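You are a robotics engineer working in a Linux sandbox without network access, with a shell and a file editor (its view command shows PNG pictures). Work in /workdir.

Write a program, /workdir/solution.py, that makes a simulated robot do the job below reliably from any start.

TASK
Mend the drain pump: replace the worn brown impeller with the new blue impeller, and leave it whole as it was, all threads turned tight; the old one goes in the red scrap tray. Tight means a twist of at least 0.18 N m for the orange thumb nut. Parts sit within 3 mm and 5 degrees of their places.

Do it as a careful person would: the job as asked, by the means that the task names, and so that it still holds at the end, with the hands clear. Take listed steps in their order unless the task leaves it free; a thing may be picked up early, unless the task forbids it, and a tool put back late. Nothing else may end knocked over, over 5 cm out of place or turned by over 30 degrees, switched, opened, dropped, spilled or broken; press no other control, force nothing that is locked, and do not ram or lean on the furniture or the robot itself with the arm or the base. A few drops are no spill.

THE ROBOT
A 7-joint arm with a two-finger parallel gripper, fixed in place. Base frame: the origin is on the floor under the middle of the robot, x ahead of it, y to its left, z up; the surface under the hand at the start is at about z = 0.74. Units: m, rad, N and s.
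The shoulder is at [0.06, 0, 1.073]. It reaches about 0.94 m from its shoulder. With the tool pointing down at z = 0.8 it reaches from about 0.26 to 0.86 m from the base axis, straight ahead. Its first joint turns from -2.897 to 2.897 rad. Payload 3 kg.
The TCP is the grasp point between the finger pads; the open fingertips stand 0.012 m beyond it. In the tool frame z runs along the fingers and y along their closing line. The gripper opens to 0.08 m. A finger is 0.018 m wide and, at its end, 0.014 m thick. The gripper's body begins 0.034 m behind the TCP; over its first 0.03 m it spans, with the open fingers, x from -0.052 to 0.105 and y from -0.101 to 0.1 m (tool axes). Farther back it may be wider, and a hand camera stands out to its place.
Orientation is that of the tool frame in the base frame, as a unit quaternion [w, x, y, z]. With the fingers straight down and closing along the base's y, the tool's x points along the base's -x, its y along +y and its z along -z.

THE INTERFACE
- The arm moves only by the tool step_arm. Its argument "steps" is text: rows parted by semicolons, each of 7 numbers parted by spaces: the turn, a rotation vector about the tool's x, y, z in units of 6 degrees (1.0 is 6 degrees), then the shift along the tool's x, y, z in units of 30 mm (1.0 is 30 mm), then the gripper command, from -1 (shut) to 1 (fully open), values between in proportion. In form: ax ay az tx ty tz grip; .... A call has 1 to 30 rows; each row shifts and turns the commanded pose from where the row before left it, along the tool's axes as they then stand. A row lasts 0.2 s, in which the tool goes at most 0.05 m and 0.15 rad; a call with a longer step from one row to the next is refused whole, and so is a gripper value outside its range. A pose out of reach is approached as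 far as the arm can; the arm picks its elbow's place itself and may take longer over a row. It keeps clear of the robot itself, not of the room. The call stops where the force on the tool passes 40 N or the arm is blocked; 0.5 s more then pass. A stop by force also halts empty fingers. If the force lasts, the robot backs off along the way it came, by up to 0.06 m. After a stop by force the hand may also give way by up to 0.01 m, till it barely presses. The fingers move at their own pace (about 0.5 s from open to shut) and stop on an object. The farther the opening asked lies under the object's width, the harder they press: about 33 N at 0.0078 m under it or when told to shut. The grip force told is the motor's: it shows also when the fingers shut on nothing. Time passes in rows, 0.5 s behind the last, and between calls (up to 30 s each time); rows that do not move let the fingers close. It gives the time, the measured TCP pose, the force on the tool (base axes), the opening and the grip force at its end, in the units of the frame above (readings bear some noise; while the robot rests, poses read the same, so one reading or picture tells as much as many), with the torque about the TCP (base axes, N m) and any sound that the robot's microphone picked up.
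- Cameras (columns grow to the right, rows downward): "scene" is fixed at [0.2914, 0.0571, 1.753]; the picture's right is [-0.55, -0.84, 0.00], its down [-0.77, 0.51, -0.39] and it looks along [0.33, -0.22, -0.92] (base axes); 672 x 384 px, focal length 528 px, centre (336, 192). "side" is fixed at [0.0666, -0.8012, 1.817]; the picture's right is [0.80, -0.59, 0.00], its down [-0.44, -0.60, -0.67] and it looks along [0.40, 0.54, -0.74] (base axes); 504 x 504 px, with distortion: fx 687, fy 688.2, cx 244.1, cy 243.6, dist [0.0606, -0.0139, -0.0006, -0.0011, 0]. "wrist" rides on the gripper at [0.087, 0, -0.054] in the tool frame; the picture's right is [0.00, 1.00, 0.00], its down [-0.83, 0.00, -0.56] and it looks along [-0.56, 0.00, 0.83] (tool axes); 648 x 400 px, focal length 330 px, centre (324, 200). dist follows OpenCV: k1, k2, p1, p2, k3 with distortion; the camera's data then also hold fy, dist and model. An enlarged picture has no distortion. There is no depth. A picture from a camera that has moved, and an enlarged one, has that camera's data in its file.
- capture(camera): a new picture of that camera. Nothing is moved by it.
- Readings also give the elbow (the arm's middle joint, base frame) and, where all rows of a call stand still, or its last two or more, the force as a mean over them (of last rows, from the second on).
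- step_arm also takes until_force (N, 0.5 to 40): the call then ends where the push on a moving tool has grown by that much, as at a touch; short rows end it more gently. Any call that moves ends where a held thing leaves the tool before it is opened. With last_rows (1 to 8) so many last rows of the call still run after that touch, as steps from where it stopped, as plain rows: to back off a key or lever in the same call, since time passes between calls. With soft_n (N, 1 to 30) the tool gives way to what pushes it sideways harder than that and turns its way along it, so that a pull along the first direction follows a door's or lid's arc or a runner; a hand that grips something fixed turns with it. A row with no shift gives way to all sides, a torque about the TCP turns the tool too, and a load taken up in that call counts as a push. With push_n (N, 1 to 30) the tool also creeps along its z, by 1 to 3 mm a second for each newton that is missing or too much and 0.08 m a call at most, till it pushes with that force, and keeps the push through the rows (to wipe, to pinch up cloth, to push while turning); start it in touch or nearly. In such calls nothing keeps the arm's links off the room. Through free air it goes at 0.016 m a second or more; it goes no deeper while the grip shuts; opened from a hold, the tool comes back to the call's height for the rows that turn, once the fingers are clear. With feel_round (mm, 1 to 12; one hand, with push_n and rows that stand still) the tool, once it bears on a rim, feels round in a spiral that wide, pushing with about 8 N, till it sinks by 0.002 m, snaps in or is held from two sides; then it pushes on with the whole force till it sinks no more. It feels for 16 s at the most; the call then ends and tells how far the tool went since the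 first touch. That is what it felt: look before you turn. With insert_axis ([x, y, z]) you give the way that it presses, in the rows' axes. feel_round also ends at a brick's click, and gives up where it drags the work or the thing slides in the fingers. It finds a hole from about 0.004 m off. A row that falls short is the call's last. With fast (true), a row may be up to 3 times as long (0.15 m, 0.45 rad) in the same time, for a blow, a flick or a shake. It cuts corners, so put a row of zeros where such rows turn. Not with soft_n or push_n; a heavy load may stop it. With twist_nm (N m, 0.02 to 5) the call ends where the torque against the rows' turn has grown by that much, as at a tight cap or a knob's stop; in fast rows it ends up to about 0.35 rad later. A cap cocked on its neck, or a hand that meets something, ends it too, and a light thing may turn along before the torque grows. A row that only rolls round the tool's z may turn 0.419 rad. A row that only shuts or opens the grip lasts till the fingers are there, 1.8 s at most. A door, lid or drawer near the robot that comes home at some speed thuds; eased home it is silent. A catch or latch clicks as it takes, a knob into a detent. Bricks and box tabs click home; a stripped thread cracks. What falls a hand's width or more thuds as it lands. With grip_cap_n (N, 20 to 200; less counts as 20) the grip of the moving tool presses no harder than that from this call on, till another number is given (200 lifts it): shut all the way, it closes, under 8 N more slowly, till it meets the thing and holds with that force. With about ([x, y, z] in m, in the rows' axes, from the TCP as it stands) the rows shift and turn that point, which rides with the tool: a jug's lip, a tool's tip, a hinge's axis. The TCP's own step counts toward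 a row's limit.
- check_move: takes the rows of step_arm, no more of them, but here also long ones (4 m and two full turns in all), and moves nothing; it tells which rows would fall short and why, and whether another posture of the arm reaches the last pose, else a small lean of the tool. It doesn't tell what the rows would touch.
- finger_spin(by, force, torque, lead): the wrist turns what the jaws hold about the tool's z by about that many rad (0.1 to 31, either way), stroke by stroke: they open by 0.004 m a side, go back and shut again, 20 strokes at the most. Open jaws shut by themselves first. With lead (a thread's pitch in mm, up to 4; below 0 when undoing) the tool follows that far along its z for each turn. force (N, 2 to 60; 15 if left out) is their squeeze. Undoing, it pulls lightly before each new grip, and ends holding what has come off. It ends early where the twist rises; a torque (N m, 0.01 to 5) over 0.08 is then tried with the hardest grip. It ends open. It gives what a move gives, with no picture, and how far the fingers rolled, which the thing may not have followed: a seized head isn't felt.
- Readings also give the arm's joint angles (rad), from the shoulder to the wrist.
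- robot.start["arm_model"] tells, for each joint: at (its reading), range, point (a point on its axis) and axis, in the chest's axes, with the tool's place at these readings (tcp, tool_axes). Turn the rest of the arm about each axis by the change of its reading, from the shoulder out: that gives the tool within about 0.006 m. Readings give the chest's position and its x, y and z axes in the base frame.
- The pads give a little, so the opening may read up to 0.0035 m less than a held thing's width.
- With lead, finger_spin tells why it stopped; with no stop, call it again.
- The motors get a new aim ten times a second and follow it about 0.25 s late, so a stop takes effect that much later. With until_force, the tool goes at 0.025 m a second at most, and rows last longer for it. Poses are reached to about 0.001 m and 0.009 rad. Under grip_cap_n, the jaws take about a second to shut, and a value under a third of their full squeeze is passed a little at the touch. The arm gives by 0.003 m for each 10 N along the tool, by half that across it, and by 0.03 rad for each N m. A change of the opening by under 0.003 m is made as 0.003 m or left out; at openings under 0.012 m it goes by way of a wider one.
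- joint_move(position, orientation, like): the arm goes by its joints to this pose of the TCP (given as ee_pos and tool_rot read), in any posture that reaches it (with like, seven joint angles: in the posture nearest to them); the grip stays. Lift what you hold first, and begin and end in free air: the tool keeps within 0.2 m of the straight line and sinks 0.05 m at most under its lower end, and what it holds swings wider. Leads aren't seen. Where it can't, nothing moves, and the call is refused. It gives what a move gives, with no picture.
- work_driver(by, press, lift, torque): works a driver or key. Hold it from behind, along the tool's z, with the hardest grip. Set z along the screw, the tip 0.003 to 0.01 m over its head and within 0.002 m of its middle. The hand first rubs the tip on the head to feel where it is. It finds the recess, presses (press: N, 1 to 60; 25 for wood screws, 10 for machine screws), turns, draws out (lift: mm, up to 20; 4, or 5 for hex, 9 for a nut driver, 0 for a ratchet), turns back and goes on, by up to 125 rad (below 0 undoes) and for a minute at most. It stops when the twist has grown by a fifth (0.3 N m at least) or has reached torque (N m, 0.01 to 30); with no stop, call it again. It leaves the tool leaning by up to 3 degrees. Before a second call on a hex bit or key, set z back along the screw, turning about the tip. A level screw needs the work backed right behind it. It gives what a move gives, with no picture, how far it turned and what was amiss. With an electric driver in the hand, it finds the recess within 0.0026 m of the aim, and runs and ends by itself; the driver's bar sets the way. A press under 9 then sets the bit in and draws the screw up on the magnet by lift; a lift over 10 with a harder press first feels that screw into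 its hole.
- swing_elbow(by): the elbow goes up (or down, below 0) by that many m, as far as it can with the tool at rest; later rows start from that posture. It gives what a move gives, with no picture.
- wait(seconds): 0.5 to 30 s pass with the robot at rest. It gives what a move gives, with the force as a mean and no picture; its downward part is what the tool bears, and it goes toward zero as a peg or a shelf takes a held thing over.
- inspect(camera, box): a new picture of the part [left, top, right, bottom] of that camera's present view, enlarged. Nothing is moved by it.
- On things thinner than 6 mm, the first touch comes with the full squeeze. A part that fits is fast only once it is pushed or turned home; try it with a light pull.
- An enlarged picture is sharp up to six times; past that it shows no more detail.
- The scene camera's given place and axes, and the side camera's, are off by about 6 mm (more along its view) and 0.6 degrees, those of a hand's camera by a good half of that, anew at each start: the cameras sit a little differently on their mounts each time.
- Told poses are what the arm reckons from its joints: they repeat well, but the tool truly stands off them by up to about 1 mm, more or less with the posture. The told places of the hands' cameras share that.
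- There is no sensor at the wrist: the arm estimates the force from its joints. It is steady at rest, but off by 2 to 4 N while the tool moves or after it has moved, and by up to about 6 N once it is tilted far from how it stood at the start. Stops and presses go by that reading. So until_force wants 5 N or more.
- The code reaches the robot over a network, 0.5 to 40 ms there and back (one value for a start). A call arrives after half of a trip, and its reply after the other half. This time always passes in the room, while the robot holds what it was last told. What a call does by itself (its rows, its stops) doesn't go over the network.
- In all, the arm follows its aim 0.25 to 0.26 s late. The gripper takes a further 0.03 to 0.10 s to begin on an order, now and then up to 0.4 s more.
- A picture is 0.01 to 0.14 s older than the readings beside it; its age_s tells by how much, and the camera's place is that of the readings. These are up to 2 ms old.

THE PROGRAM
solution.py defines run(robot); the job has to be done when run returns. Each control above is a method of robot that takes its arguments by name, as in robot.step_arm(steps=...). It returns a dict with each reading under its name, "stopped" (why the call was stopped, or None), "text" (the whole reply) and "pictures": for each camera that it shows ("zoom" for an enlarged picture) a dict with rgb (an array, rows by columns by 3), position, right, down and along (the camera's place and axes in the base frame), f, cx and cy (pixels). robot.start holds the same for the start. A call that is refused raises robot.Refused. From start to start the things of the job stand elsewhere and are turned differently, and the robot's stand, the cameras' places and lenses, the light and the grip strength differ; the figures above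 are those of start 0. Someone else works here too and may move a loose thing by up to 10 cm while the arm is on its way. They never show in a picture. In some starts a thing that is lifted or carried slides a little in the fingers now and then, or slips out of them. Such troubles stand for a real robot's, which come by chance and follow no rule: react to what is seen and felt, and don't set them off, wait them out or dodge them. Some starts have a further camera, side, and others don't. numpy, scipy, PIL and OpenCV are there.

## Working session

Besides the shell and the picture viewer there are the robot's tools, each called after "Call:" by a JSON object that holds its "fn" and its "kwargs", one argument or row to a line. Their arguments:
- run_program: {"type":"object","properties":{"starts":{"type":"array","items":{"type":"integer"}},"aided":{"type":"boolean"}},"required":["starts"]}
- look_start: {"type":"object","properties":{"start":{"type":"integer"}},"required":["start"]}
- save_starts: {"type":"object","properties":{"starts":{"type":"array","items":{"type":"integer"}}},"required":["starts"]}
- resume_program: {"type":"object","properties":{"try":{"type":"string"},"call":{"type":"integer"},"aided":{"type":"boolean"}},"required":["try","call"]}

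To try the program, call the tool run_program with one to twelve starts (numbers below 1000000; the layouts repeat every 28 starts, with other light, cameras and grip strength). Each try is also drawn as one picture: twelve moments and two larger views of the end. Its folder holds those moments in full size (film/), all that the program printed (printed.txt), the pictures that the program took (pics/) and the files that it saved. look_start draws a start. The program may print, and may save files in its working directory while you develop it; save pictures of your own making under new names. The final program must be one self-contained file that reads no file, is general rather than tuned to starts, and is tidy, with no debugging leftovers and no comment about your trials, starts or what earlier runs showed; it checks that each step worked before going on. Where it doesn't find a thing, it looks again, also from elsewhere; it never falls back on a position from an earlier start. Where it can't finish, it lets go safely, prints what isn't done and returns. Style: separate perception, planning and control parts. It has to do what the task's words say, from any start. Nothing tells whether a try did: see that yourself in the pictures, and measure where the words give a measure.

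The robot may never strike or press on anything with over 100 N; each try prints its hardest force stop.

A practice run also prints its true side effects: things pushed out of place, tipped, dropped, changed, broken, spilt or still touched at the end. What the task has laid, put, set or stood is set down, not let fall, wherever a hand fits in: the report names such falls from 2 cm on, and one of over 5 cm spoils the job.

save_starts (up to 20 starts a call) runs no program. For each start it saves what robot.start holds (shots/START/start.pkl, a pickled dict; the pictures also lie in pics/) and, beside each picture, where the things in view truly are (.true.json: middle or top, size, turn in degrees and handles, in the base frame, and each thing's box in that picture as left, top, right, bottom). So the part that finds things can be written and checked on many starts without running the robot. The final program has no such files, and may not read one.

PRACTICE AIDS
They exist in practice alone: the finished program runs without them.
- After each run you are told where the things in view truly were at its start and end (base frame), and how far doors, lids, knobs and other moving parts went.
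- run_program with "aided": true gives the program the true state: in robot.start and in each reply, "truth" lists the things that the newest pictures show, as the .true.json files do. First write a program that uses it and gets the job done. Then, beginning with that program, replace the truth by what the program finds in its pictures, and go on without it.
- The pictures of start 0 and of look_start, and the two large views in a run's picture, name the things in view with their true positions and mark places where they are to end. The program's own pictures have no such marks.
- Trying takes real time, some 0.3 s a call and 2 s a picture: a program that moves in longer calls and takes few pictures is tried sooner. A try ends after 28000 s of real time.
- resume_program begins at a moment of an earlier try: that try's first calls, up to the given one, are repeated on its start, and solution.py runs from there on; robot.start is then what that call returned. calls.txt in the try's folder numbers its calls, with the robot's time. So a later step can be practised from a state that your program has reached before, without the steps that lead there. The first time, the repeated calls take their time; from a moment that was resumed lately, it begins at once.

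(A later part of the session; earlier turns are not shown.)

View /tmp/scene0.png

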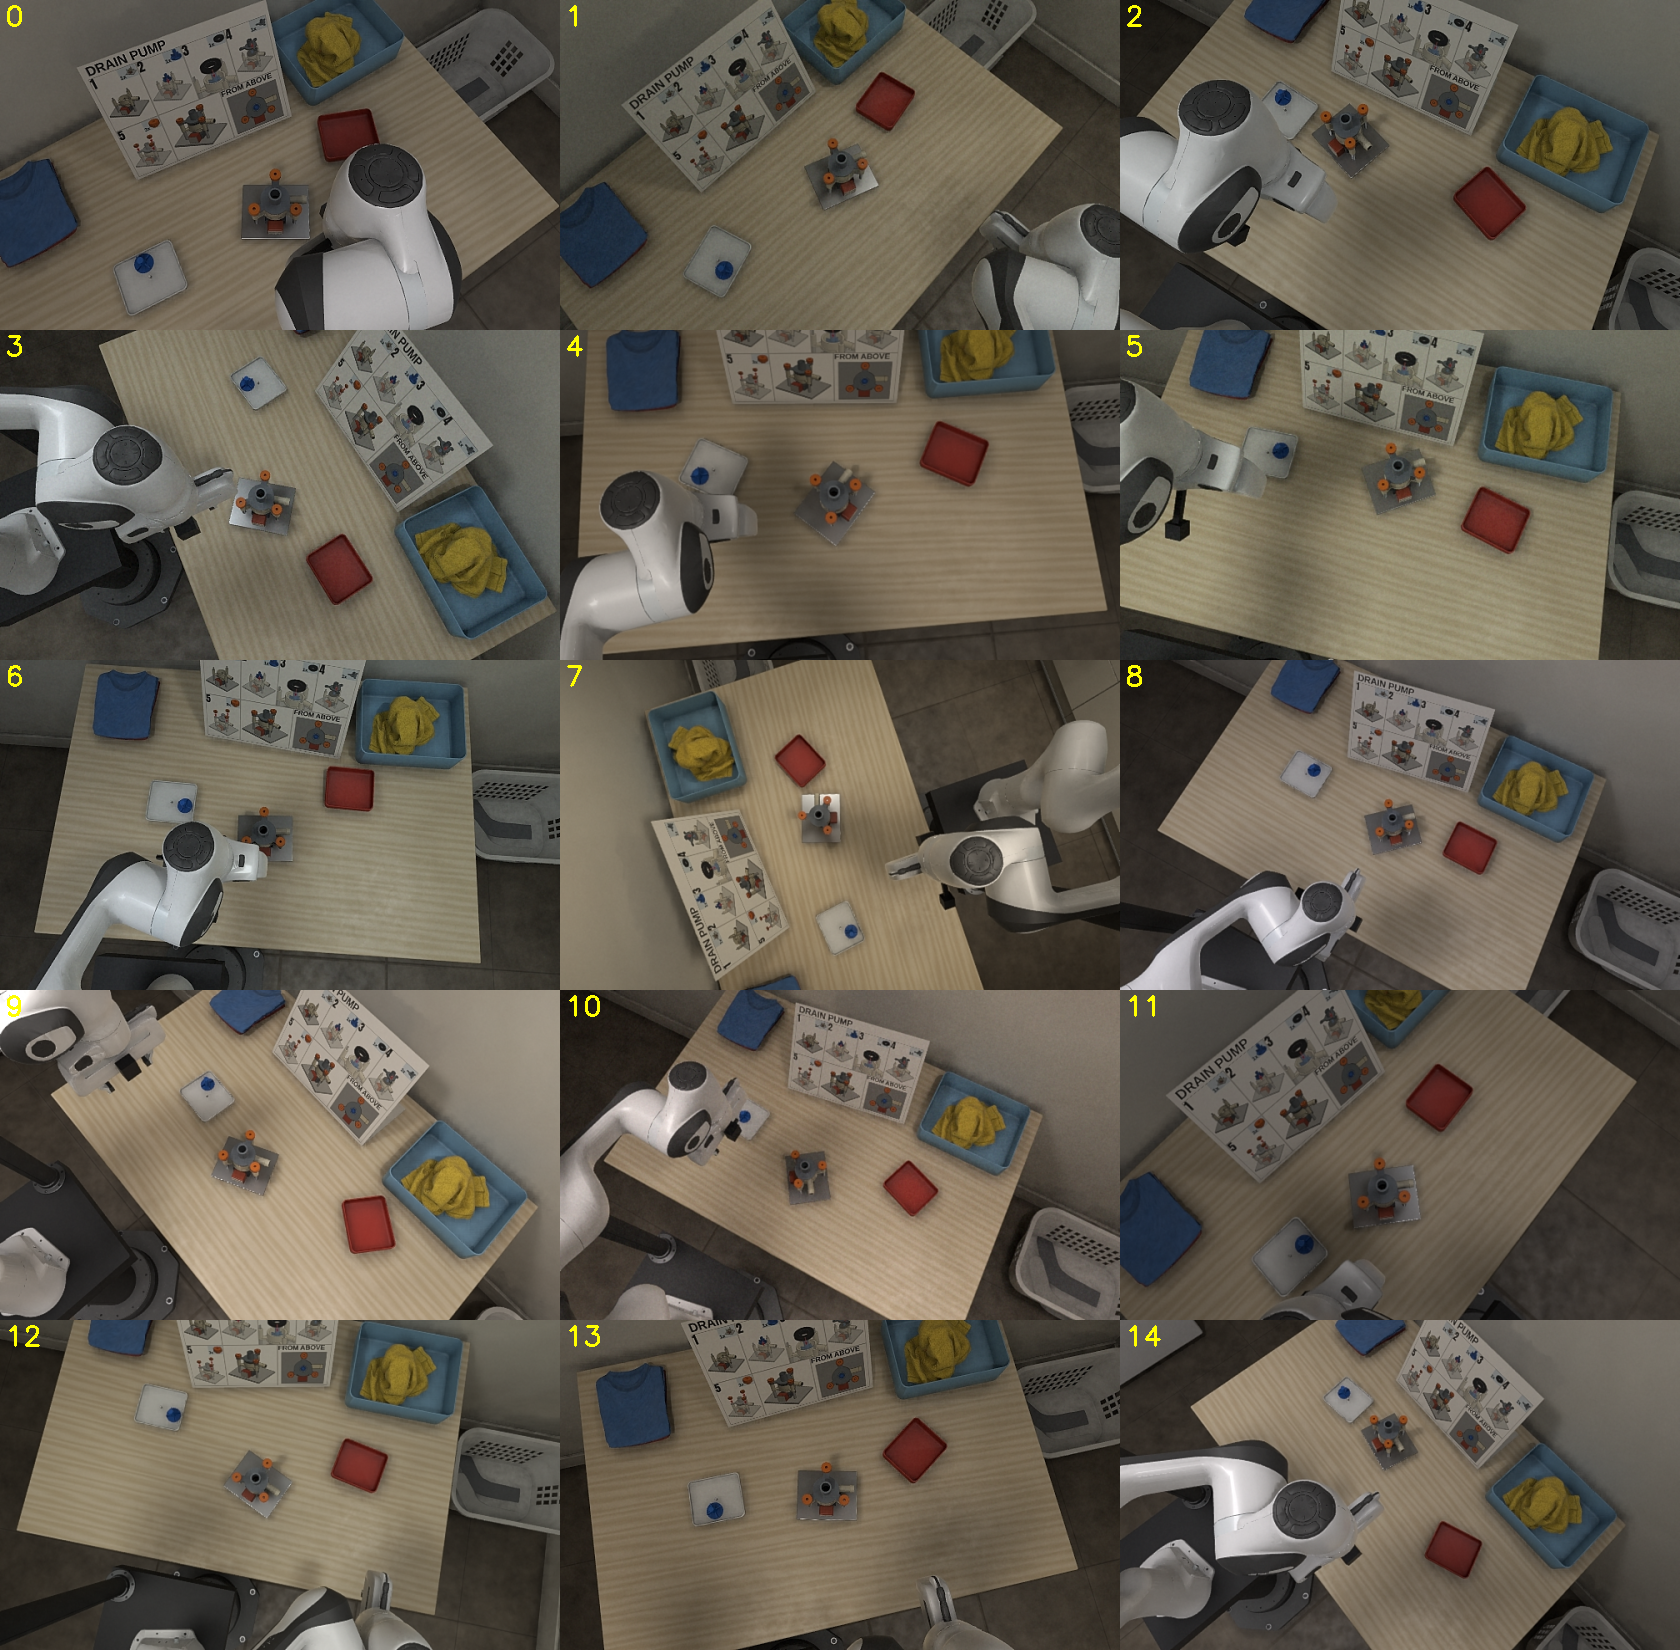

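View /tmp/scene1.png

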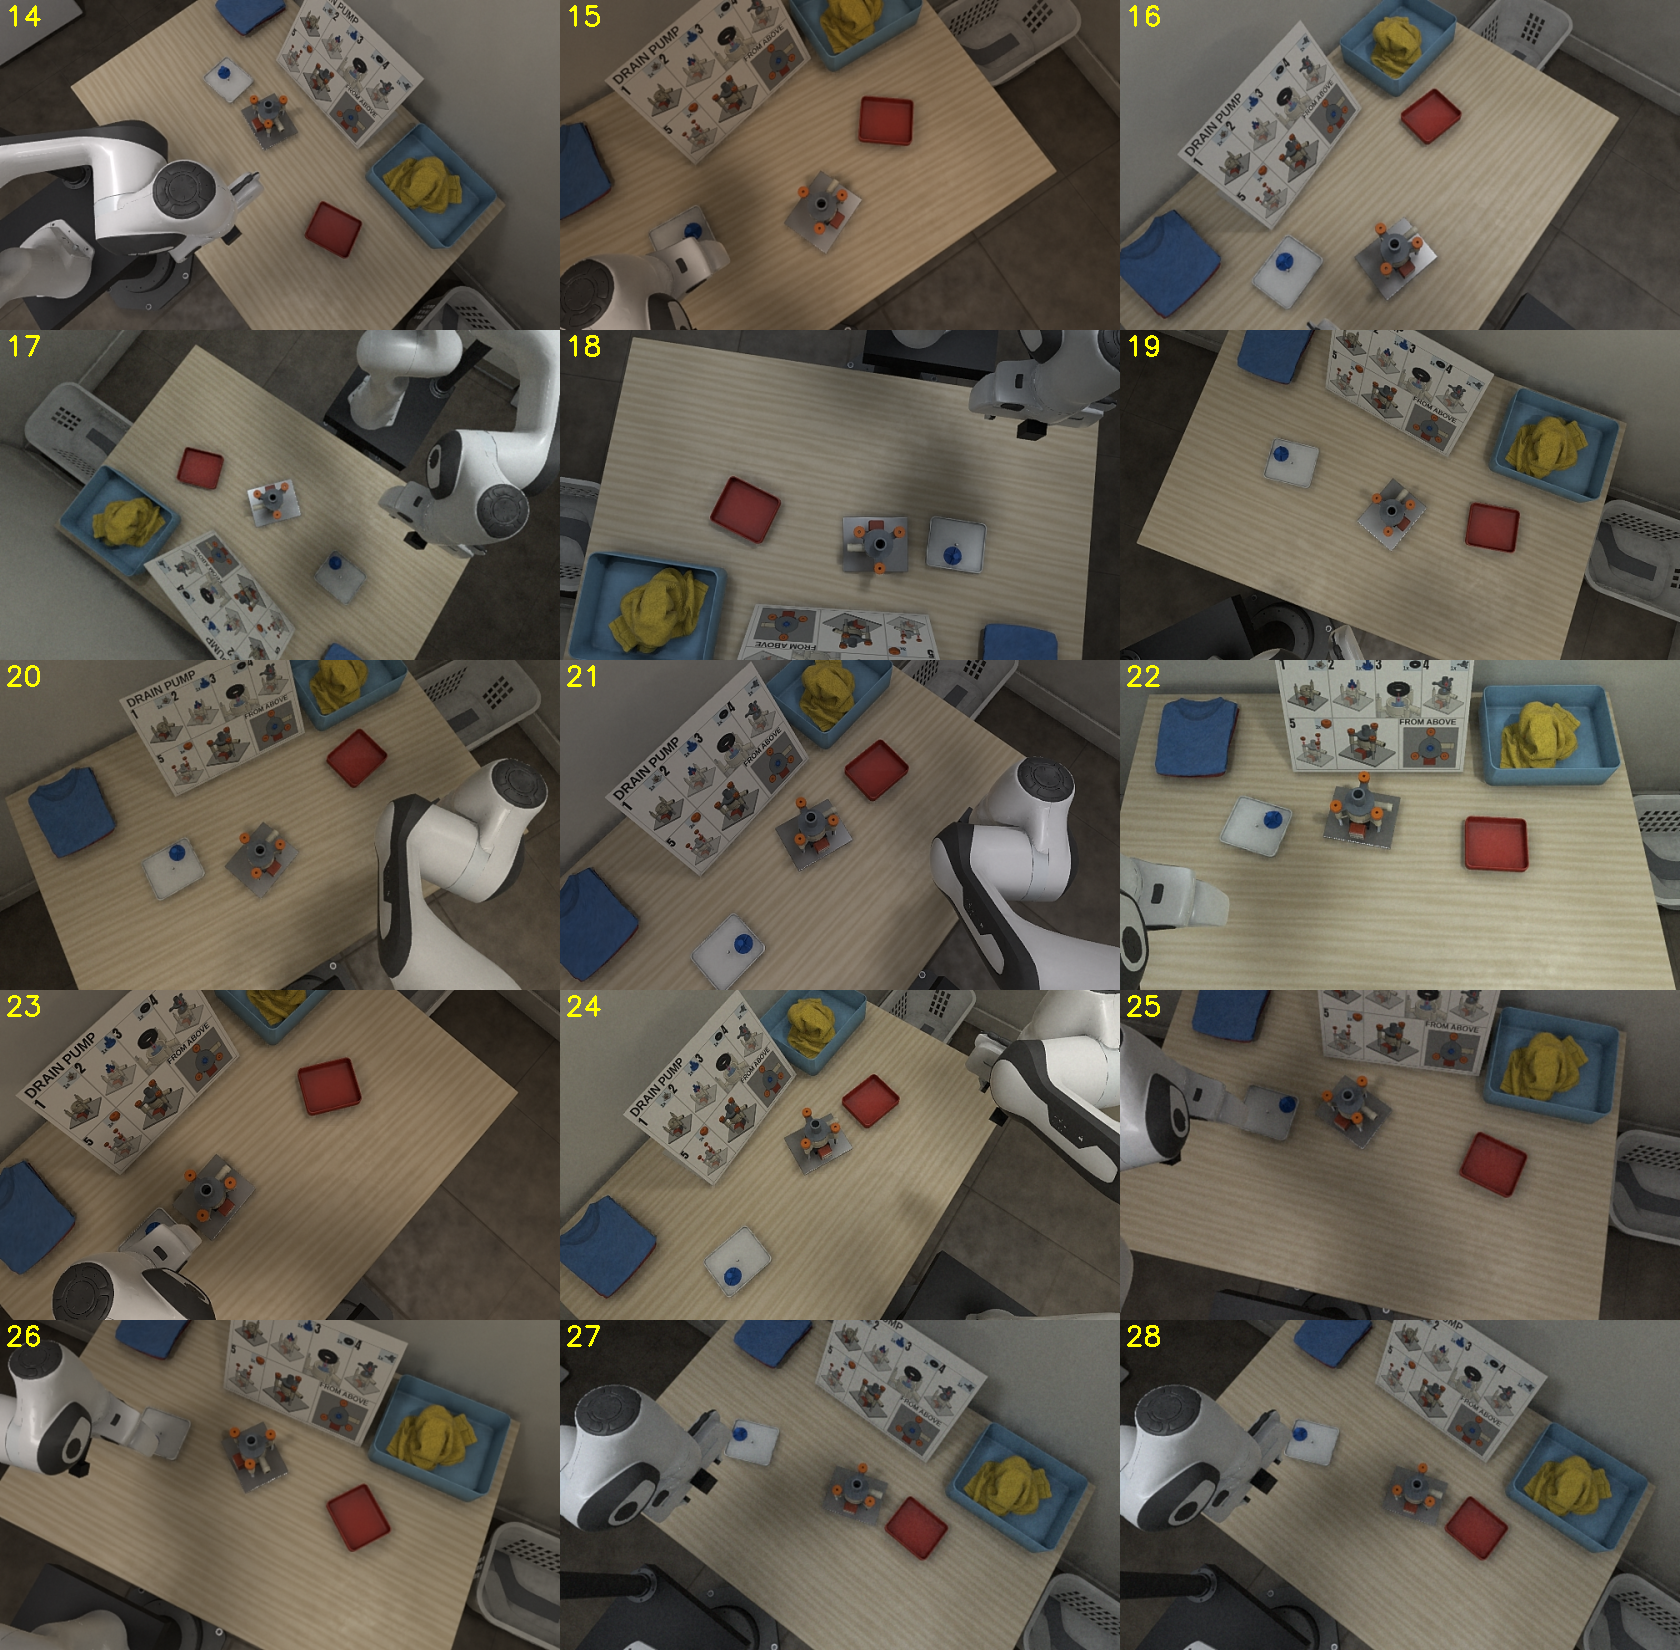

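```bash
mkdir -p /workdir/dev; cd /workdir; cat > dev/base.py <<'E'
import numpy as np, cv2, pickle
from scipy.spatial.transform import Rotation as Rot

def quat_R(q):
    return Rot.from_quat([q[1],q[2],q[3],q[0]]).as_matrix()
def R_quat(R):
    q=Rot.from_matrix(R).as_quat(); return [float(q[3]),float(q[0]),float(q[1]),float(q[2])]
def down(yaw):
    """tool pointing down, tool's -x along heading yaw"""
    c,s=np.cos(yaw),np.sin(yaw)
    return np.array([[-c,-s,0],[-s,c,0],[0,0,-1.]])
def project(pic,P):
    d=np.asarray(P,float)-pic['position']
    z=d@pic['along']
    return np.stack([pic['cx']+pic['f']*(d@pic['right'])/z, pic['cy']+pic.get('fy',pic['f'])*(d@pic['down'])/z],-1)
CAM_P=np.array([0.087,0,-0.054]); CAM_AL=np.array([-0.565,0,0.825])
class Arm:
    def __init__(s,robot):
        s.r=robot; s.last=robot.start; s.grip=1.0; s.n=0
    @property
    def p(s): return np.array(s.last['ee_pos'])
    @property
    def R(s): return quat_R(s.last['tool_rot'])
    def rows(s,p,R,step=0.045,ang=0.14,grip=None):
        g=s.grip if grip is None else grip
        p0,R0=s.p,s.R
        rv=Rot.from_matrix(R0.T@R).as_rotvec()
        n=int(max(1,np.ceil(np.linalg.norm(p-p0)/step),np.ceil(np.linalg.norm(rv)/ang)))
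        out=[];Rc=R0
        for i in range(n):
            out.append(np.r_[rv/n/np.radians(6),Rc.T@(p-p0)/n/0.03,g])
            Rc=Rc@Rot.from_rotvec(rv/n).as_matrix()
        return out
    def send(s,rows,**kw):
        s.last=s.r.step_arm(steps=';'.join(' '.join('%.4f'%v for v in r) for r in rows),**kw)
        s.grip=rows[-1][6]
        return s.last
    def move(s,p,R=None,step=0.045,grip=None,tag='',**kw):
        R=s.R if R is None else R
        p=np.asarray(p,float)
        rows=s.rows(p,R,step,grip=grip)
        for i in range(0,len(rows),30):
            s.send(rows[i:i+30],**kw)
            if s.last['stopped']: break
        s.say('move '+tag,p)
        return s.last
    def say(s,tag,p=None):
        l=s.last
        print(tag,'t',l['t'],'p',l['ee_pos'],'err',None if p is None else np.round((s.p-p)*1000,1),'F',l['ft_force'],'M',l['moment'],'gap',l['finger_gap'],l['grip_force'],'q7',l['joint angles'][6],'stop',l['stopped'],flush=True)
    def jaws(s,gap,**kw):
        g=float(np.clip(gap/0.04-1,-1,1))
        s.send([np.r_[np.zeros(6),g]],**kw); s.say('jaws')
    def zoom(s,cam,pic,P,half,name=None):
        uv=project(pic,P); d=(np.asarray(P)-pic['position'])@pic['along']
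        h=half*pic['f']/d; H,W=pic['rgb'].shape[:2]
        box=[int(max(0,uv[0]-h)),int(max(0,uv[1]-h)),int(min(W,uv[0]+h)),int(min(H,uv[1]+h))]
        z=s.r.inspect(camera=cam,box=box)['pictures']['zoom']
        if name: cv2.imwrite(name+'.png',z['rgb'][:,:,::-1]); pickle.dump(z,open(name+'.pkl','wb'))
        return z
    def snap(s,name=None,cam='wrist'):
        z=s.r.capture(camera=cam)['pictures'][cam]
        if name: cv2.imwrite(name+'.png',z['rgb'][:,:,::-1]); pickle.dump(z,open(name+'.pkl','wb'))
        return z
    def look(s,P,yaw,dist,pitch=0.0):
        R=down(yaw)@Rot.from_rotvec([0,pitch,0]).as_matrix()
        s.move(np.asarray(P)-R@(CAM_P+dist*CAM_AL),R,tag='look')
E
cat dev/base.py > solution.py; cat >> solution.py <<'E'
def run(robot):
    a=Arm(robot)
    print(robot.start.get('truth'))
    r=robot.inspect(camera='scene',box=[85,0,355,210]); print(r.keys(), r['text'], {k:(v if k!='rgb' else v.shape) for k,v in r['pictures']['zoom'].items()})
    for b in ([95,60,200,150],[160,35,265,125],[235,10,340,100],[125,115,230,205],[245,75,350,165]):
        robot.inspect(camera='scene',box=b)
    P=np.array([0.57,-0.104,0.83])
    a.look(P,0,0.22); print(a.last['text']); print(a.last.keys(), a.last['pictures'].keys() if 'pictures' in a.last else None)
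    w=a.snap('w1'); a.zoom('wrist',w,P,0.075,'z1')
    a.look(P,1.2,0.22)
    w=a.snap('w2'); a.zoom('wrist',w,P,0.075,'z2')
    a.look(P,0,0.25,0.6)
    w=a.snap('w3'); a.zoom('wrist',w,P,0.075,'z3')
    P=np.array([0.632,0.212,0.761])
    a.look(P,0,0.2)
    w=a.snap('w4'); a.zoom('wrist',w,P,0.04,'z4')
    a.look(P,0,0.2,0.6)
    w=a.snap('w5'); a.zoom('wrist',w,P,0.04,'z5')
E
```

```text
(no output)
```

Call:
{"fn": "run_program", "kwargs": {
  "starts": [0],
  "aided": true
}}

```text
start 0: the program ran to its end; ended at 10 s after 21 calls; force stops 0; side effects: none; picture: runs/003_start0/film.png
truly, at the start (base frame, m): pump body middle [0.57, -0.104, 0.79], turned -123.0 degrees; blue impeller middle [0.632, 0.212, 0.761], turned 21.0 degrees; seal ring middle [0.57, -0.104, 0.819], turned -123.0 degrees; pump cover middle [0.581, -0.111, 0.846], turned -123.0 degrees; orange thumb nut middle [0.613, -0.132, 0.84], turned -123.0 degrees; orange thumb nut middle [0.572, -0.052, 0.84], turned -123.0 degrees; orange thumb nut middle [0.523, -0.128, 0.84], turned -123.0 degrees; scrap top [0.632, -0.363, 0.744], turned -113.0 degrees
truly, at the end (base frame, m): pump body middle [0.57, -0.104, 0.79], turned -123.0 degrees; blue impeller middle [0.632, 0.212, 0.761], turned 21.0 degrees; pump cover middle [0.581, -0.111, 0.846], turned -123.0 degrees; orange thumb nut middle [0.613, -0.132, 0.84], turned -123.0 degrees; orange thumb nut middle [0.572, -0.052, 0.84], turned -123.0 degrees; orange thumb nut middle [0.523, -0.128, 0.84], turned -123.0 degrees; scrap top [0.632, -0.363, 0.744], turned -113.0 degrees; spares tray middle [0.597, 0.213, 0.748], turned -96.0 degrees; folded blue t-shirt middle [0.885, 0.386, 0.771], turned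 -89.0 degrees; folded red t-shirt middle [0.895, 0.39, 0.75], turned -91.0 degrees; pump leaflet middle [0.884, -0.081, 0.873], turned -98.0 degrees
812, 0.827]}, {'name': 'pump cover', 'centre': [0.581, -0.111, 0.846], 'size': [0.11, 0.099, 0.038], 'yaw': -123.0, 'tilt': 0, 'foot_top_z': [0.827, 0.865]}, {'name': 'orange thumb nut', 'centre': [0.613, -0.132, 0.84], 'size': [0.026, 0.026, 0.016], 'yaw': -123.0, 'tilt': 0, 'foot_top_z': [0.832, 0.848]}, {'name': 'orange thumb nut', 'centre': [0.572, -0.052, 0.84], 'size': [0.026, 0.026, 0.016], 'yaw': -123.0, 'tilt': 0, 'foot_top_z': [0.832, 0.848]}, {'name': 'orange thumb nut', 'centre': [0.523, -0.128, 0.84], 'size': [0.026, 0.026, 0.016], 'yaw': -123.0, 'tilt': 0, 'foot_top_z': [0.832, 0.848]}, {'name': 'scrap', 'top': [0.632, -0.363, 0.744], 'size': [0.134, 0.114], 'yaw': -113.0}]
dict_keys(['stopped', 'text', '1.83 times; it has an f, cx and cy of its own', 'truth', 'pictures']) 1.83 times; it has an f, cx and cy of its own {'position': array([0.2914, 0.0571, 1.753 ]), 'right': array([-0.5496, -0.8355,  0.    ]), 'down': array([-0.7687,  0.5057, -0.3916]), 'along': array([ 0.3272, -0.2152, -0.9201]), 'f': 964.6, 'cx': 548.1, 'cy': 351.1, 'age_s': 0.022, 'rgb': (384, 672, 3)}
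move look t 1.6 p [0.5329, -0.1044, 0.9579] err [ 0.2 -0.4  0.4] F [-3.0, 2.0, -1.7] M [-0.29, -0.28, -0.08] gap 0.0799 0.0 q7 -0.215 stop None
t: 1.6
ee_pos: [0.5329, -0.1044, 0.9579]
tool_rot: [0.0, -0.001, 1.0, -0.001]
ft_force: [-3.0, 2.0, -1.7]
moment: [-0.29, -0.28, -0.08]
finger_gap: 0.0799
grip_force: 0.0
joint angles: [-0.195, -0.023, -0.021, 2.419, -0.003, 0.745, -0.215]
elbow: [0.1332, -0.0158, 1.391]
joints allow a turn about the tool's z of: [2.269, -3.316]
chest position: [-0.0001, 0.0002, 1.0731]
chest axes: [[1.0, 0.0, 0.0001], [0.0, 1.0, 0.0], [-0.0001, 0.0, 1.0]]
dict_keys(['stopped', 'text', 't', 'ee_pos', 'tool_rot', 'ft_force', 'moment', 'finger_gap', 'grip_force', 'joint angles', 'elbow', "joints allow a turn about the tool's z of", 'chest position', 'chest axes', 'truth', 'pictures']) dict_keys([])
move look t 4.1 p [0.5556, -0.1389, 0.9564] err [-0.9 -0.1 -1.1] F [-2.6, -0.1, -0.7] M [-0.13, -0.18, -0.05] gap 0.0799 0.0 q7 -1.475 stop None
move look t 6.6 p [0.6123, -0.1037, 0.987] err [1.1 0.3 0.7] F [-1.5, -0.1, -1.5] M [-0.01, 0.02, -0.04] gap 0.0799 0.1 q7 -0.162 stop None
move look t 8.7 p [0.6042, 0.2116, 0.8725] err [-1.8 -0.4  0.5] F [-1.2, -0.7, -1.2] M [0.15, -0.25, 0.05] gap 0.0799 0.0 q7 0.396 stop None
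move look t 10.4 p [0.6734, 0.2119, 0.8671] err [ 0.2 -0.1 -0.2] F [-1.8, 0.6, 0.0] M [-0.16, -0.09, 0.08] gap 0.0799 0.1 q7 0.286 stop None
```

```bash
cd /workdir; ls -R runs/003_start0 | head -80; cat runs/003_start0/calls.txt | cut -c1-200; python3 -c "
import glob,cv2
for f in sorted(glob.glob('runs/003_start0/pics/*.png')): print(f,cv2.imread(f).shape)"
```

```text
runs/003_start0:
calls.txt
film
film.png
pics
printed.txt
solution.py
w1.pkl
w1.png
w2.pkl
w2.png
w3.pkl
w3.png
w4.pkl
w4.png
w5.pkl
w5.png
z1.pkl
z1.png
z2.pkl
z2.png
z3.pkl
z3.png
z4.pkl
z4.png
z5.pkl
z5.png

runs/003_start0/film:
00_0s.png
01_0s.png
02_0s.png
03_7s.png
04_7s.png
05_7s.png
06_7s.png
07_7s.png
08_7s.png
09_10s.png
10_10s.png
11_10s.png

runs/003_start0/pics:
000_scene.json
000_scene.png
000_side.json
000_side.png
000_wrist.json
000_wrist.png
001_zoom.json
001_zoom.png
002_zoom.json
002_zoom.png
003_zoom.json
003_zoom.png
004_zoom.json
004_zoom.png
005_zoom.json
005_zoom.png
006_zoom.json
006_zoom.png
008_wrist.json
008_wrist.png
009_zoom.json
009_zoom.png
011_wrist.json
011_wrist.png
012_zoom.json
012_zoom.png
015_wrist.json
015_wrist.png
016_zoom.json
016_zoom.png
018_wrist.json
018_wrist.png
019_zoom.json
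019_zoom.png
021_wrist.json
021_wrist.png
022_zoom.json
1 0.0 s inspect
2 0.1 s inspect
3 0.1 s inspect
4 0.1 s inspect
5 0.1 s inspect
6 0.1 s inspect
7 1.6 s step_arm
8 1.6 s capture
9 1.6 s inspect
10 4.1 s step_arm
11 4.1 s capture
12 4.1 s inspect
13 6.6 s step_arm
14 6.6 s capture
15 6.6 s inspect
16 8.7 s step_arm
17 8.7 s capture
18 8.8 s inspect
19 10.4 s step_arm
20 10.4 s capture
21 10.5 s inspect
runs/003_start0/pics/000_scene.png (384, 672, 3)
runs/003_start0/pics/000_side.png (504, 504, 3)
runs/003_start0/pics/000_wrist.png (400, 648, 3)
runs/003_start0/pics/001_zoom.png (384, 672, 3)
runs/003_start0/pics/002_zoom.png (384, 672, 3)
runs/003_start0/pics/003_zoom.png (384, 672, 3)
runs/003_start0/pics/004_zoom.png (384, 672, 3)
runs/003_start0/pics/005_zoom.png (384, 672, 3)
runs/003_start0/pics/006_zoom.png (384, 672, 3)
runs/003_start0/pics/008_wrist.png (400, 648, 3)
runs/003_start0/pics/009_zoom.png (400, 648, 3)
runs/003_start0/pics/011_wrist.png (400, 648, 3)
runs/003_start0/pics/012_zoom.png (400, 648, 3)
runs/003_start0/pics/015_wrist.png (400, 648, 3)
runs/003_start0/pics/016_zoom.png (400, 648, 3)
runs/003_start0/pics/018_wrist.png (400, 648, 3)
runs/003_start0/pics/019_zoom.png (400, 648, 3)
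runs/003_start0/pics/021_wrist.png (400, 648, 3)
runs/003_start0/pics/022_zoom.png (400, 648, 3)
```

```bash
cd /workdir; cat > dev/mont.py <<'E'
import sys,cv2,numpy as np
def mont(files,cols=2,out='/tmp/m.png',gain=1.0,scale=1.0,labels=True):
    ims=[cv2.imread(f) if isinstance(f,str) else f for f in files]
    H=max(i.shape[0] for i in ims);W=max(i.shape[1] for i in ims)
    rows=(len(ims)+cols-1)//cols
    M=np.zeros((rows*H,cols*W,3),np.uint8)
    for k,i in enumerate(ims):
        i=np.clip(i.astype(float)*gain,0,255).astype(np.uint8)
        if labels and isinstance(files[k],str): cv2.putText(i,'/'.join(files[k].split('/')[-3:])[-42:],(4,14),0,0.45,(0,255,255),1)
        M[k//cols*H:k//cols*H+i.shape[0],k%cols*W:k%cols*W+i.shape[1]]=i
    if scale!=1: M=cv2.resize(M,None,fx=scale,fy=scale,interpolation=cv2.INTER_AREA if scale<1 else cv2.INTER_CUBIC)
    cv2.imwrite(out,M)
if __name__=='__main__':
    mont(sys.argv[4:],int(sys.argv[1]),gain=float(sys.argv[2]),scale=float(sys.argv[3]))
E
cd runs/003_start0; python3 ../../dev/mont.py 2 1.5 1 pics/00[1-6]_zoom.png; cp /tmp/m.png /tmp/m1.png;  python3 ../../dev/mont.py 2 1.5 1 w1.png z1.png z2.png z3.png z4.png z5.png
```

```text
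(no output)
```

View /tmp/m1.png

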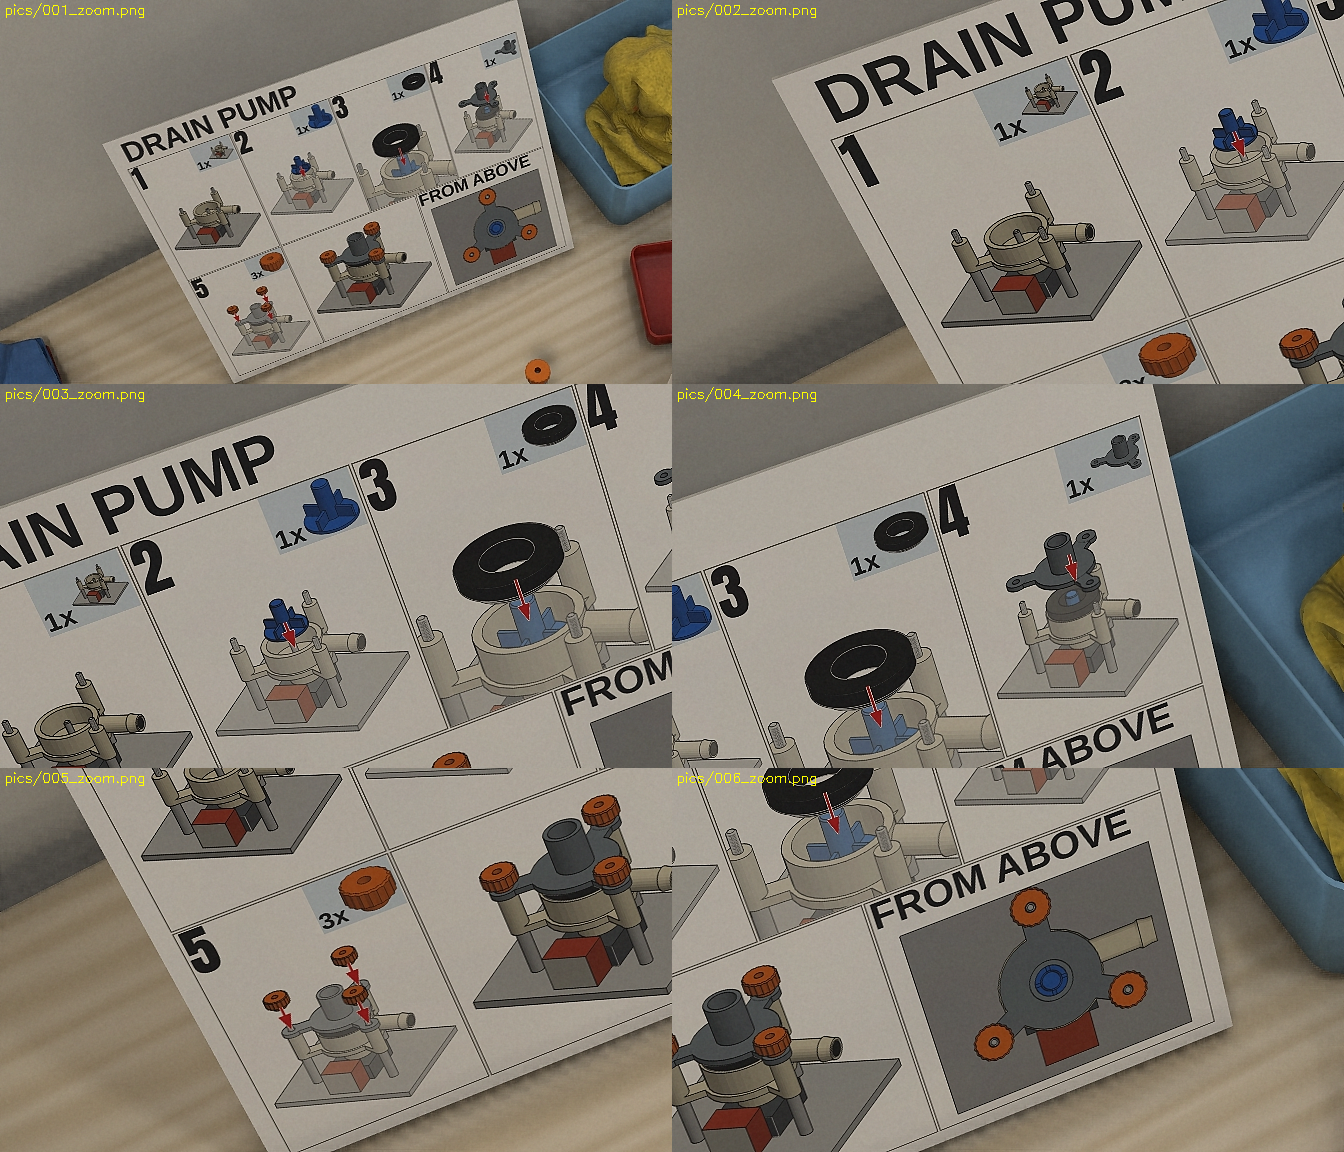

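View /tmp/m.png

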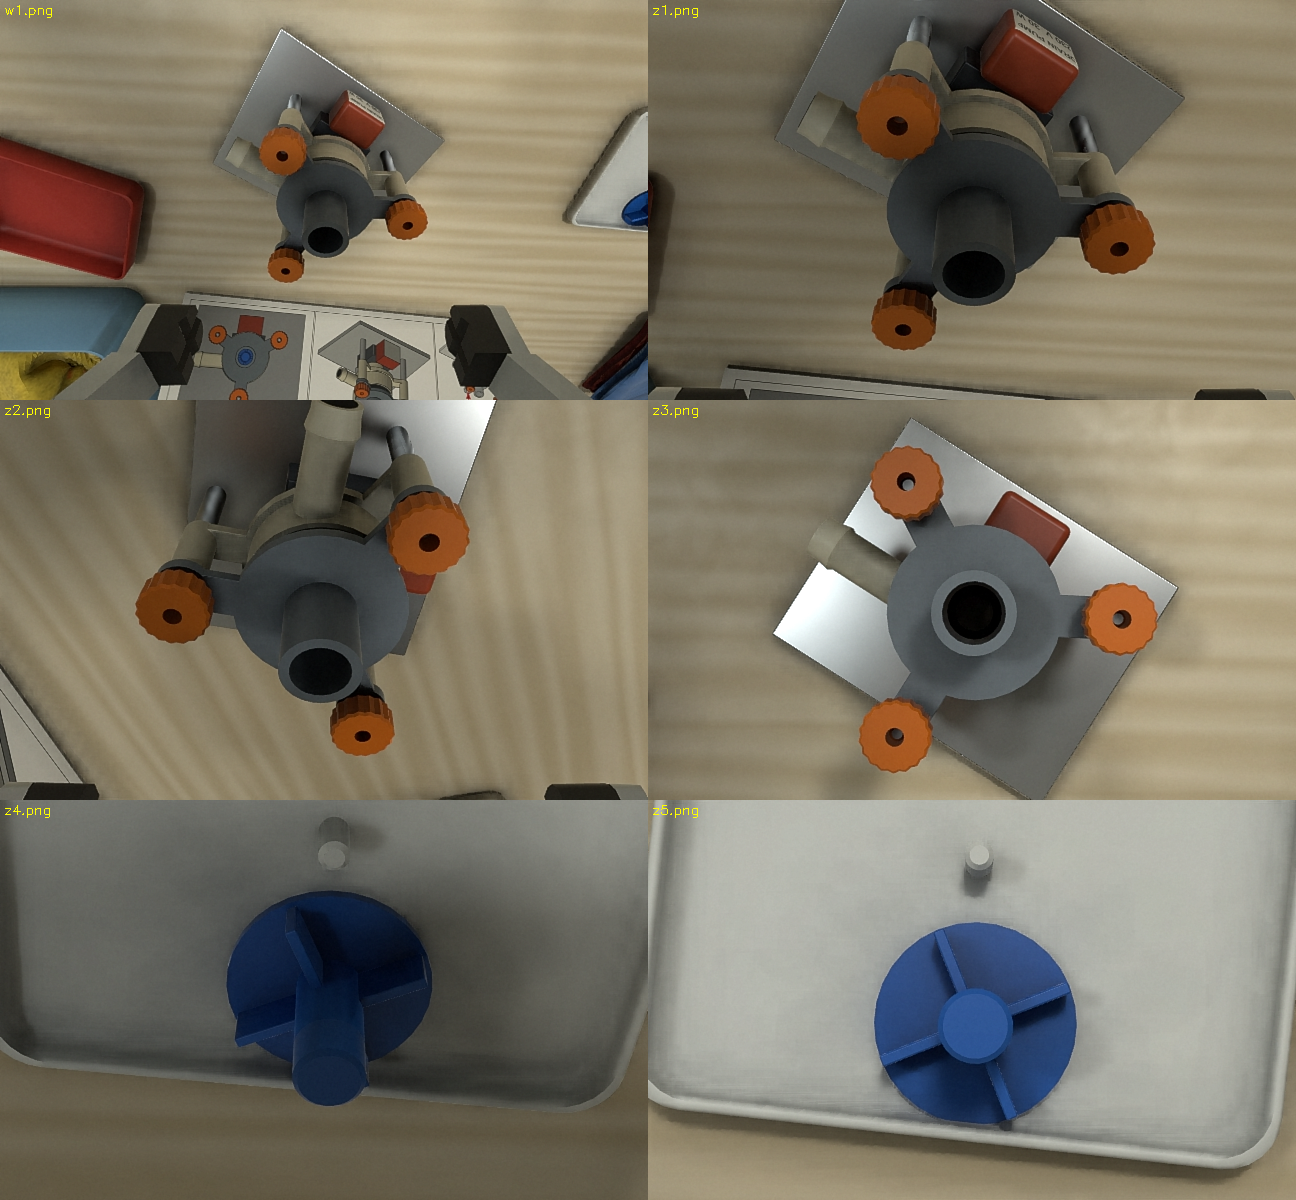

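```bash
cd /workdir; cat dev/base.py > solution.py; cat >> solution.py <<'E'
def run(robot):
    a=Arm(robot)
    C=np.array([0.570,-0.104]); yaw=np.radians(-123)
    ang=yaw+np.radians(330)
    n=C+0.052*np.array([np.cos(ang),np.sin(ang)])
    hy=ang-np.pi
    T=np.r_[n,0.90]
    a.move(T,down(hy),grip=0.0)
    for i in range(2):
        a.send([np.r_[np.zeros(6),0.0]]); a.say('zero',T)
    for i in range(3):
        a.move(T,down(hy)); print(np.round(Rot.from_matrix(down(hy).T@a.R).as_rotvec(),4))
    a.send([np.r_[0,0,0,0.0005/0.03,0,0,0]]); a.say('0.5mm',T)
    a.send([np.r_[0,0,0,0.0005/0.03,0,0,0]]); a.say('0.5mm',T)
    a.send([np.r_[0,0,0,0.0005/0.03,0,0,0]]); a.say('0.5mm',T)
    a.send([np.r_[0,0,0,0.0005/0.03,0,0,0]]); a.say('0.5mm',T)
    a.move(T,down(hy))
    T=np.r_[n,0.850]
    a.move(T,down(hy),step=0.01)
    a.move(T,down(hy),step=0.01)
    w=a.snap('w1')
    a.jaws(0.0)
    w=a.snap('w2')
    s=a.snap(cam='side')
    a.zoom('side',s,T,0.07,'s1')
    for k in range(4):
        r=robot.finger_spin(by=-6.28,force=40,lead=-1.5); a.last=r; print(r['text']); print({k:v for k,v in r.items() if k not in('text','truth')})
        w=a.snap('n%d'%k); print([ (t['centre'],t['yaw']) for t in robot.capture(camera='wrist')['truth'] if 'nut' in t['name']])
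        a.zoom('side',s,T,0.07,'s%d'%(k+2))
E
```

```text
(no output)
```

Call:
{"fn": "run_program", "kwargs": {
  "starts": [0],
  "aided": true
}}

```text
start 0: the program ran to its end; ended at 217 s after 34 calls; force stops 0; side effects: none; picture: runs/004_start0/film.png
truly, at the start (base frame, m): pump body middle [0.57, -0.104, 0.79], turned -123.0 degrees; blue impeller middle [0.632, 0.212, 0.761], turned 21.0 degrees; seal ring middle [0.57, -0.104, 0.819], turned -123.0 degrees; pump cover middle [0.581, -0.111, 0.846], turned -123.0 degrees; orange thumb nut middle [0.613, -0.132, 0.84], turned -123.0 degrees; orange thumb nut middle [0.572, -0.052, 0.84], turned -123.0 degrees; orange thumb nut middle [0.523, -0.128, 0.84], turned -123.0 degrees; scrap top [0.632, -0.363, 0.744], turned -113.0 degrees
truly, at the end (base frame, m): pump body middle [0.566, -0.116, 0.79], turned -132.0 degrees; blue impeller middle [0.632, 0.212, 0.761], turned 21.0 degrees; seal ring middle [0.566, -0.116, 0.819], turned -132.0 degrees; pump cover middle [0.576, -0.125, 0.846], turned -132.0 degrees; orange thumb nut middle [0.605, -0.151, 0.84], turned -132.0 degrees; orange thumb nut middle [0.577, -0.065, 0.84], turned -132.0 degrees; orange thumb nut middle [0.517, -0.132, 0.844], turned -123.0 degrees; scrap top [0.632, -0.363, 0.744], turned -113.0 degrees; red scrap tray middle [0.632, -0.363, 0.754], turned -113.0 degrees; pump leaflet middle [0.884, -0.081, 0.873], turned -98.0 degrees; spares tray middle [0.597, 0.213, 0.748], turned -96.0 degrees
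grip_force': 0.0, 'joint angles': [-1.22, 0.344, 0.888, 2.454, -0.567, 0.52, -3.601], 'elbow': [0.174, -0.124, 1.353], 'chest position': [0.0, 0.0002, 1.0731], 'chest axes': [[1.0, 0.0, 0.0], [0.0, 1.0, 0.0], [0.0, 0.0, 1.0]], 'fingers rolled': -5.952, 'strokes': 6, 'pictures': {}}
[([0.611, -0.132, 0.84], -123.0), ([0.571, -0.051, 0.84], -123.0), ([0.521, -0.126, 0.842], -144.0)]
t: 184.9
ee_pos: [0.517, -0.1325, 0.8545]
tool_rot: [0.001, 0.956, 0.295, 0.007]
ft_force: [-0.8, 0.7, -1.5]
mean force: [-0.7, 0.8, -1.39]
moment: [-0.15, -0.04, -0.06]
finger_gap: 0.0799
grip_force: 0.0
joint angles: [-1.264, 0.333, 0.916, 2.464, -0.534, 0.52, -3.644]
elbow: [0.1681, -0.124, 1.3552]
chest position: [0.0, 0.0002, 1.0731]
chest axes: [[1.0, 0.0, 0.0], [0.0, 1.0, 0.0], [0.0, 0.0, 1.0]]
fingers rolled: -6.283
strokes: 3
{'stopped': None, 't': 184.9, 'ee_pos': [0.517, -0.1325, 0.8545], 'tool_rot': [0.001, 0.956, 0.295, 0.007], 'ft_force': [-0.8, 0.7, -1.5], 'mean force': [-0.7, 0.8, -1.39], 'moment': [-0.15, -0.04, -0.06], 'finger_gap': 0.0799, 'grip_force': 0.0, 'joint angles': [-1.264, 0.333, 0.916, 2.464, -0.534, 0.52, -3.644], 'elbow': [0.1681, -0.124, 1.3552], 'chest position': [0.0, 0.0002, 1.0731], 'chest axes': [[1.0, 0.0, 0.0], [0.0, 1.0, 0.0], [0.0, 0.0, 1.0]], 'fingers rolled': -6.283, 'strokes': 3, 'pictures': {}}
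[([0.605, -0.151, 0.84], -132.0), ([0.577, -0.065, 0.84], -132.0), ([0.517, -0.132, 0.843], -123.0)]
t: 217.4
ee_pos: [0.5173, -0.1319, 0.8552]
tool_rot: [-0.004, 0.956, 0.295, 0.004]
ft_force: [-0.7, -0.2, -1.7]
mean force: [-0.65, -0.2, -1.53]
moment: [0.15, 0.04, 0.16]
finger_gap: 0.0374
grip_force: 0.0
joint angles: [-1.288, 0.346, 0.941, 2.457, -0.539, 0.536, -3.644]
elbow: [0.1669, -0.1281, 1.354]
chest position: [0.0, 0.0002, 1.0731]
chest axes: [[1.0, 0.0, 0.0], [0.0, 1.0, 0.0], [0.0, 0.0, 1.0]]
fingers rolled: -6.283
strokes: 3
{'stopped': None, 't': 217.4, 'ee_pos': [0.5173, -0.1319, 0.8552], 'tool_rot': [-0.004, 0.956, 0.295, 0.004], 'ft_force': [-0.7, -0.2, -1.7], 'mean force': [-0.65, -0.2, -1.53], 'moment': [0.15, 0.04, 0.16], 'finger_gap': 0.0374, 'grip_force': 0.0, 'joint angles': [-1.288, 0.346, 0.941, 2.457, -0.539, 0.536, -3.644], 'elbow': [0.1669, -0.1281, 1.354], 'chest position': [0.0, 0.0002, 1.0731], 'chest axes': [[1.0, 0.0, 0.0], [0.0, 1.0, 0.0], [0.0, 0.0, 1.0]], 'fingers rolled': -6.283, 'strokes': 3, 'pictures': {}}
[([0.605, -0.151, 0.84], -132.0), ([0.577, -0.065, 0.84], -132.0), ([0.517, -0.132, 0.844], -123.0)]
```

```bash
cd /workdir; d=$(ls -d runs/*|tail -1); grep -v "^chest\|^elbow\|^{'stopped" $d/printed.txt | cut -c1-330; cd $d; python3 ../../dev/mont.py 3 1.5 0.8 w1.png w2.png n0.png s1.png s2.png s5.png
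```

```text
move  t 1.7 p [0.5237, -0.1286, 0.9002] err [ 0.  -1.   0.2] F [-2.0, 0.5, -1.0] M [-0.15, -0.21, 0.15] gap 0.04 0.0 q7 -0.749 stop None
zero t 2.4 p [0.5233, -0.1284, 0.9] err [-0.4 -0.8  0. ] F [-2.2, 0.7, -1.4] M [-0.05, -0.23, 0.18] gap 0.04 0.1 q7 -0.747 stop None
zero t 3.1 p [0.5234, -0.1284, 0.9001] err [-0.3 -0.8  0.1] F [-2.3, 0.8, -1.6] M [-0.06, -0.23, 0.18] gap 0.04 0.1 q7 -0.747 stop None
move  t 3.8 p [0.5237, -0.1274, 0.9] err [0.  0.2 0. ] F [-1.7, 0.8, -1.2] M [-0.09, -0.15, 0.09] gap 0.04 0.1 q7 -0.754 stop None
[ 0.0015  0.0024 -0.0032]
move  t 4.5 p [0.5236, -0.1275, 0.8999] err [-0.1  0.1 -0.1] F [-1.7, 1.0, -1.2] M [-0.18, -0.21, 0.08] gap 0.04 0.0 q7 -0.768 stop None
[-0.003  -0.0048 -0.0032]
move  t 5.2 p [0.5237, -0.1274, 0.9] err [0.  0.2 0. ] F [-1.5, 1.3, -1.0] M [-0.27, -0.17, 0.05] gap 0.04 0.1 q7 -0.744 stop None
[0.0015 0.0024 0.005 ]
0.5mm t 5.9 p [0.5236, -0.1274, 0.8999] err [-0.1  0.2 -0.1] F [-1.7, 1.2, -1.1] M [-0.26, -0.2, 0.04] gap 0.04 0.0 q7 -0.745 stop None
0.5mm t 6.7 p [0.5231, -0.1282, 0.8999] err [-0.6 -0.6 -0.1] F [-1.2, 1.4, -1.1] M [-0.25, -0.13, 0.04] gap 0.04 0.0 q7 -0.747 stop None
0.5mm t 7.3 p [0.5231, -0.1282, 0.9] err [-0.6 -0.6  0. ] F [-1.0, 1.4, -1.0] M [-0.25, -0.13, 0.04] gap 0.04 0.0 q7 -0.747 stop None
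0.5mm t 8.1 p [0.5217, -0.1286, 0.9] err [-2. -1.  0.] F [-1.5, 1.4, -1.0] M [-0.22, -0.14, -0.01] gap 0.04 0.1 q7 -0.749 stop None
move  t 8.8 p [0.5238, -0.1277, 0.9001] err [ 0.1 -0.1  0.1] F [-1.4, 1.1, -0.8] M [-0.19, -0.32, 0.02] gap 0.04 0.1 q7 -0.764 stop None
move  t 10.4 p [0.524, -0.1275, 0.8504] err [0.3 0.1 0.4] F [-1.4, 1.6, 0.4] M [-0.3, -0.19, -0.05] gap 0.04 0.0 q7 -0.789 stop None
move  t 11.2 p [0.5239, -0.1276, 0.8496] err [ 0.2  0.  -0.4] F [-1.5, 1.8, 0.2] M [-0.21, -0.18, -0.1] gap 0.04 0.1 q7 -0.764 stop None
jaws t 12.1 p [0.5239, -0.1276, 0.8496] err None F [-1.4, 1.3, 0.1] M [-0.2, -0.16, -0.14] gap 0.0241 33.0 q7 -0.764 stop None
t: 61.7
ee_pos: [0.523, -0.1267, 0.8501]
tool_rot: [0.004, 0.957, 0.292, -0.002]
ft_force: [-2.0, 0.6, -1.7]
mean force: [-2.12, 0.57, -1.5]
moment: [-0.1, -0.2, -0.05]
finger_gap: 0.0385
grip_force: 0.1
joint angles: [-1.257, 0.377, 0.925, 2.436, -0.613, 0.555, -3.564]
fingers rolled: -6.283
strokes: 6
[([0.612, -0.132, 0.84], -123.0), ([0.572, -0.052, 0.84], -123.0), ([0.522, -0.127, 0.841], -124.0)]
t: 127.0
ee_pos: [0.5217, -0.1263, 0.8513]
tool_rot: [0.007, 0.956, 0.295, 0.004]
ft_force: [-1.8, 1.1, -1.4]
mean force: [-1.67, 1.06, -1.48]
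moment: [-0.15, 0.01, 0.01]
finger_gap: 0.0371
grip_force: 0.0
joint angles: [-1.22, 0.344, 0.888, 2.454, -0.567, 0.52, -3.601]
fingers rolled: -5.952
strokes: 6
[([0.611, -0.132, 0.84], -123.0), ([0.571, -0.051, 0.84], -123.0), ([0.521, -0.126, 0.842], -144.0)]
t: 184.9
ee_pos: [0.517, -0.1325, 0.8545]
tool_rot: [0.001, 0.956, 0.295, 0.007]
ft_force: [-0.8, 0.7, -1.5]
mean force: [-0.7, 0.8, -1.39]
moment: [-0.15, -0.04, -0.06]
finger_gap: 0.0799
grip_force: 0.0
joint angles: [-1.264, 0.333, 0.916, 2.464, -0.534, 0.52, -3.644]
fingers rolled: -6.283
strokes: 3
[([0.605, -0.151, 0.84], -132.0), ([0.577, -0.065, 0.84], -132.0), ([0.517, -0.132, 0.843], -123.0)]
t: 217.4
ee_pos: [0.5173, -0.1319, 0.8552]
tool_rot: [-0.004, 0.956, 0.295, 0.004]
ft_force: [-0.7, -0.2, -1.7]
mean force: [-0.65, -0.2, -1.53]
moment: [0.15, 0.04, 0.16]
finger_gap: 0.0374
grip_force: 0.0
joint angles: [-1.288, 0.346, 0.941, 2.457, -0.539, 0.536, -3.644]
fingers rolled: -6.283
strokes: 3
[([0.605, -0.151, 0.84], -132.0), ([0.577, -0.065, 0.84], -132.0), ([0.517, -0.132, 0.844], -123.0)]
```

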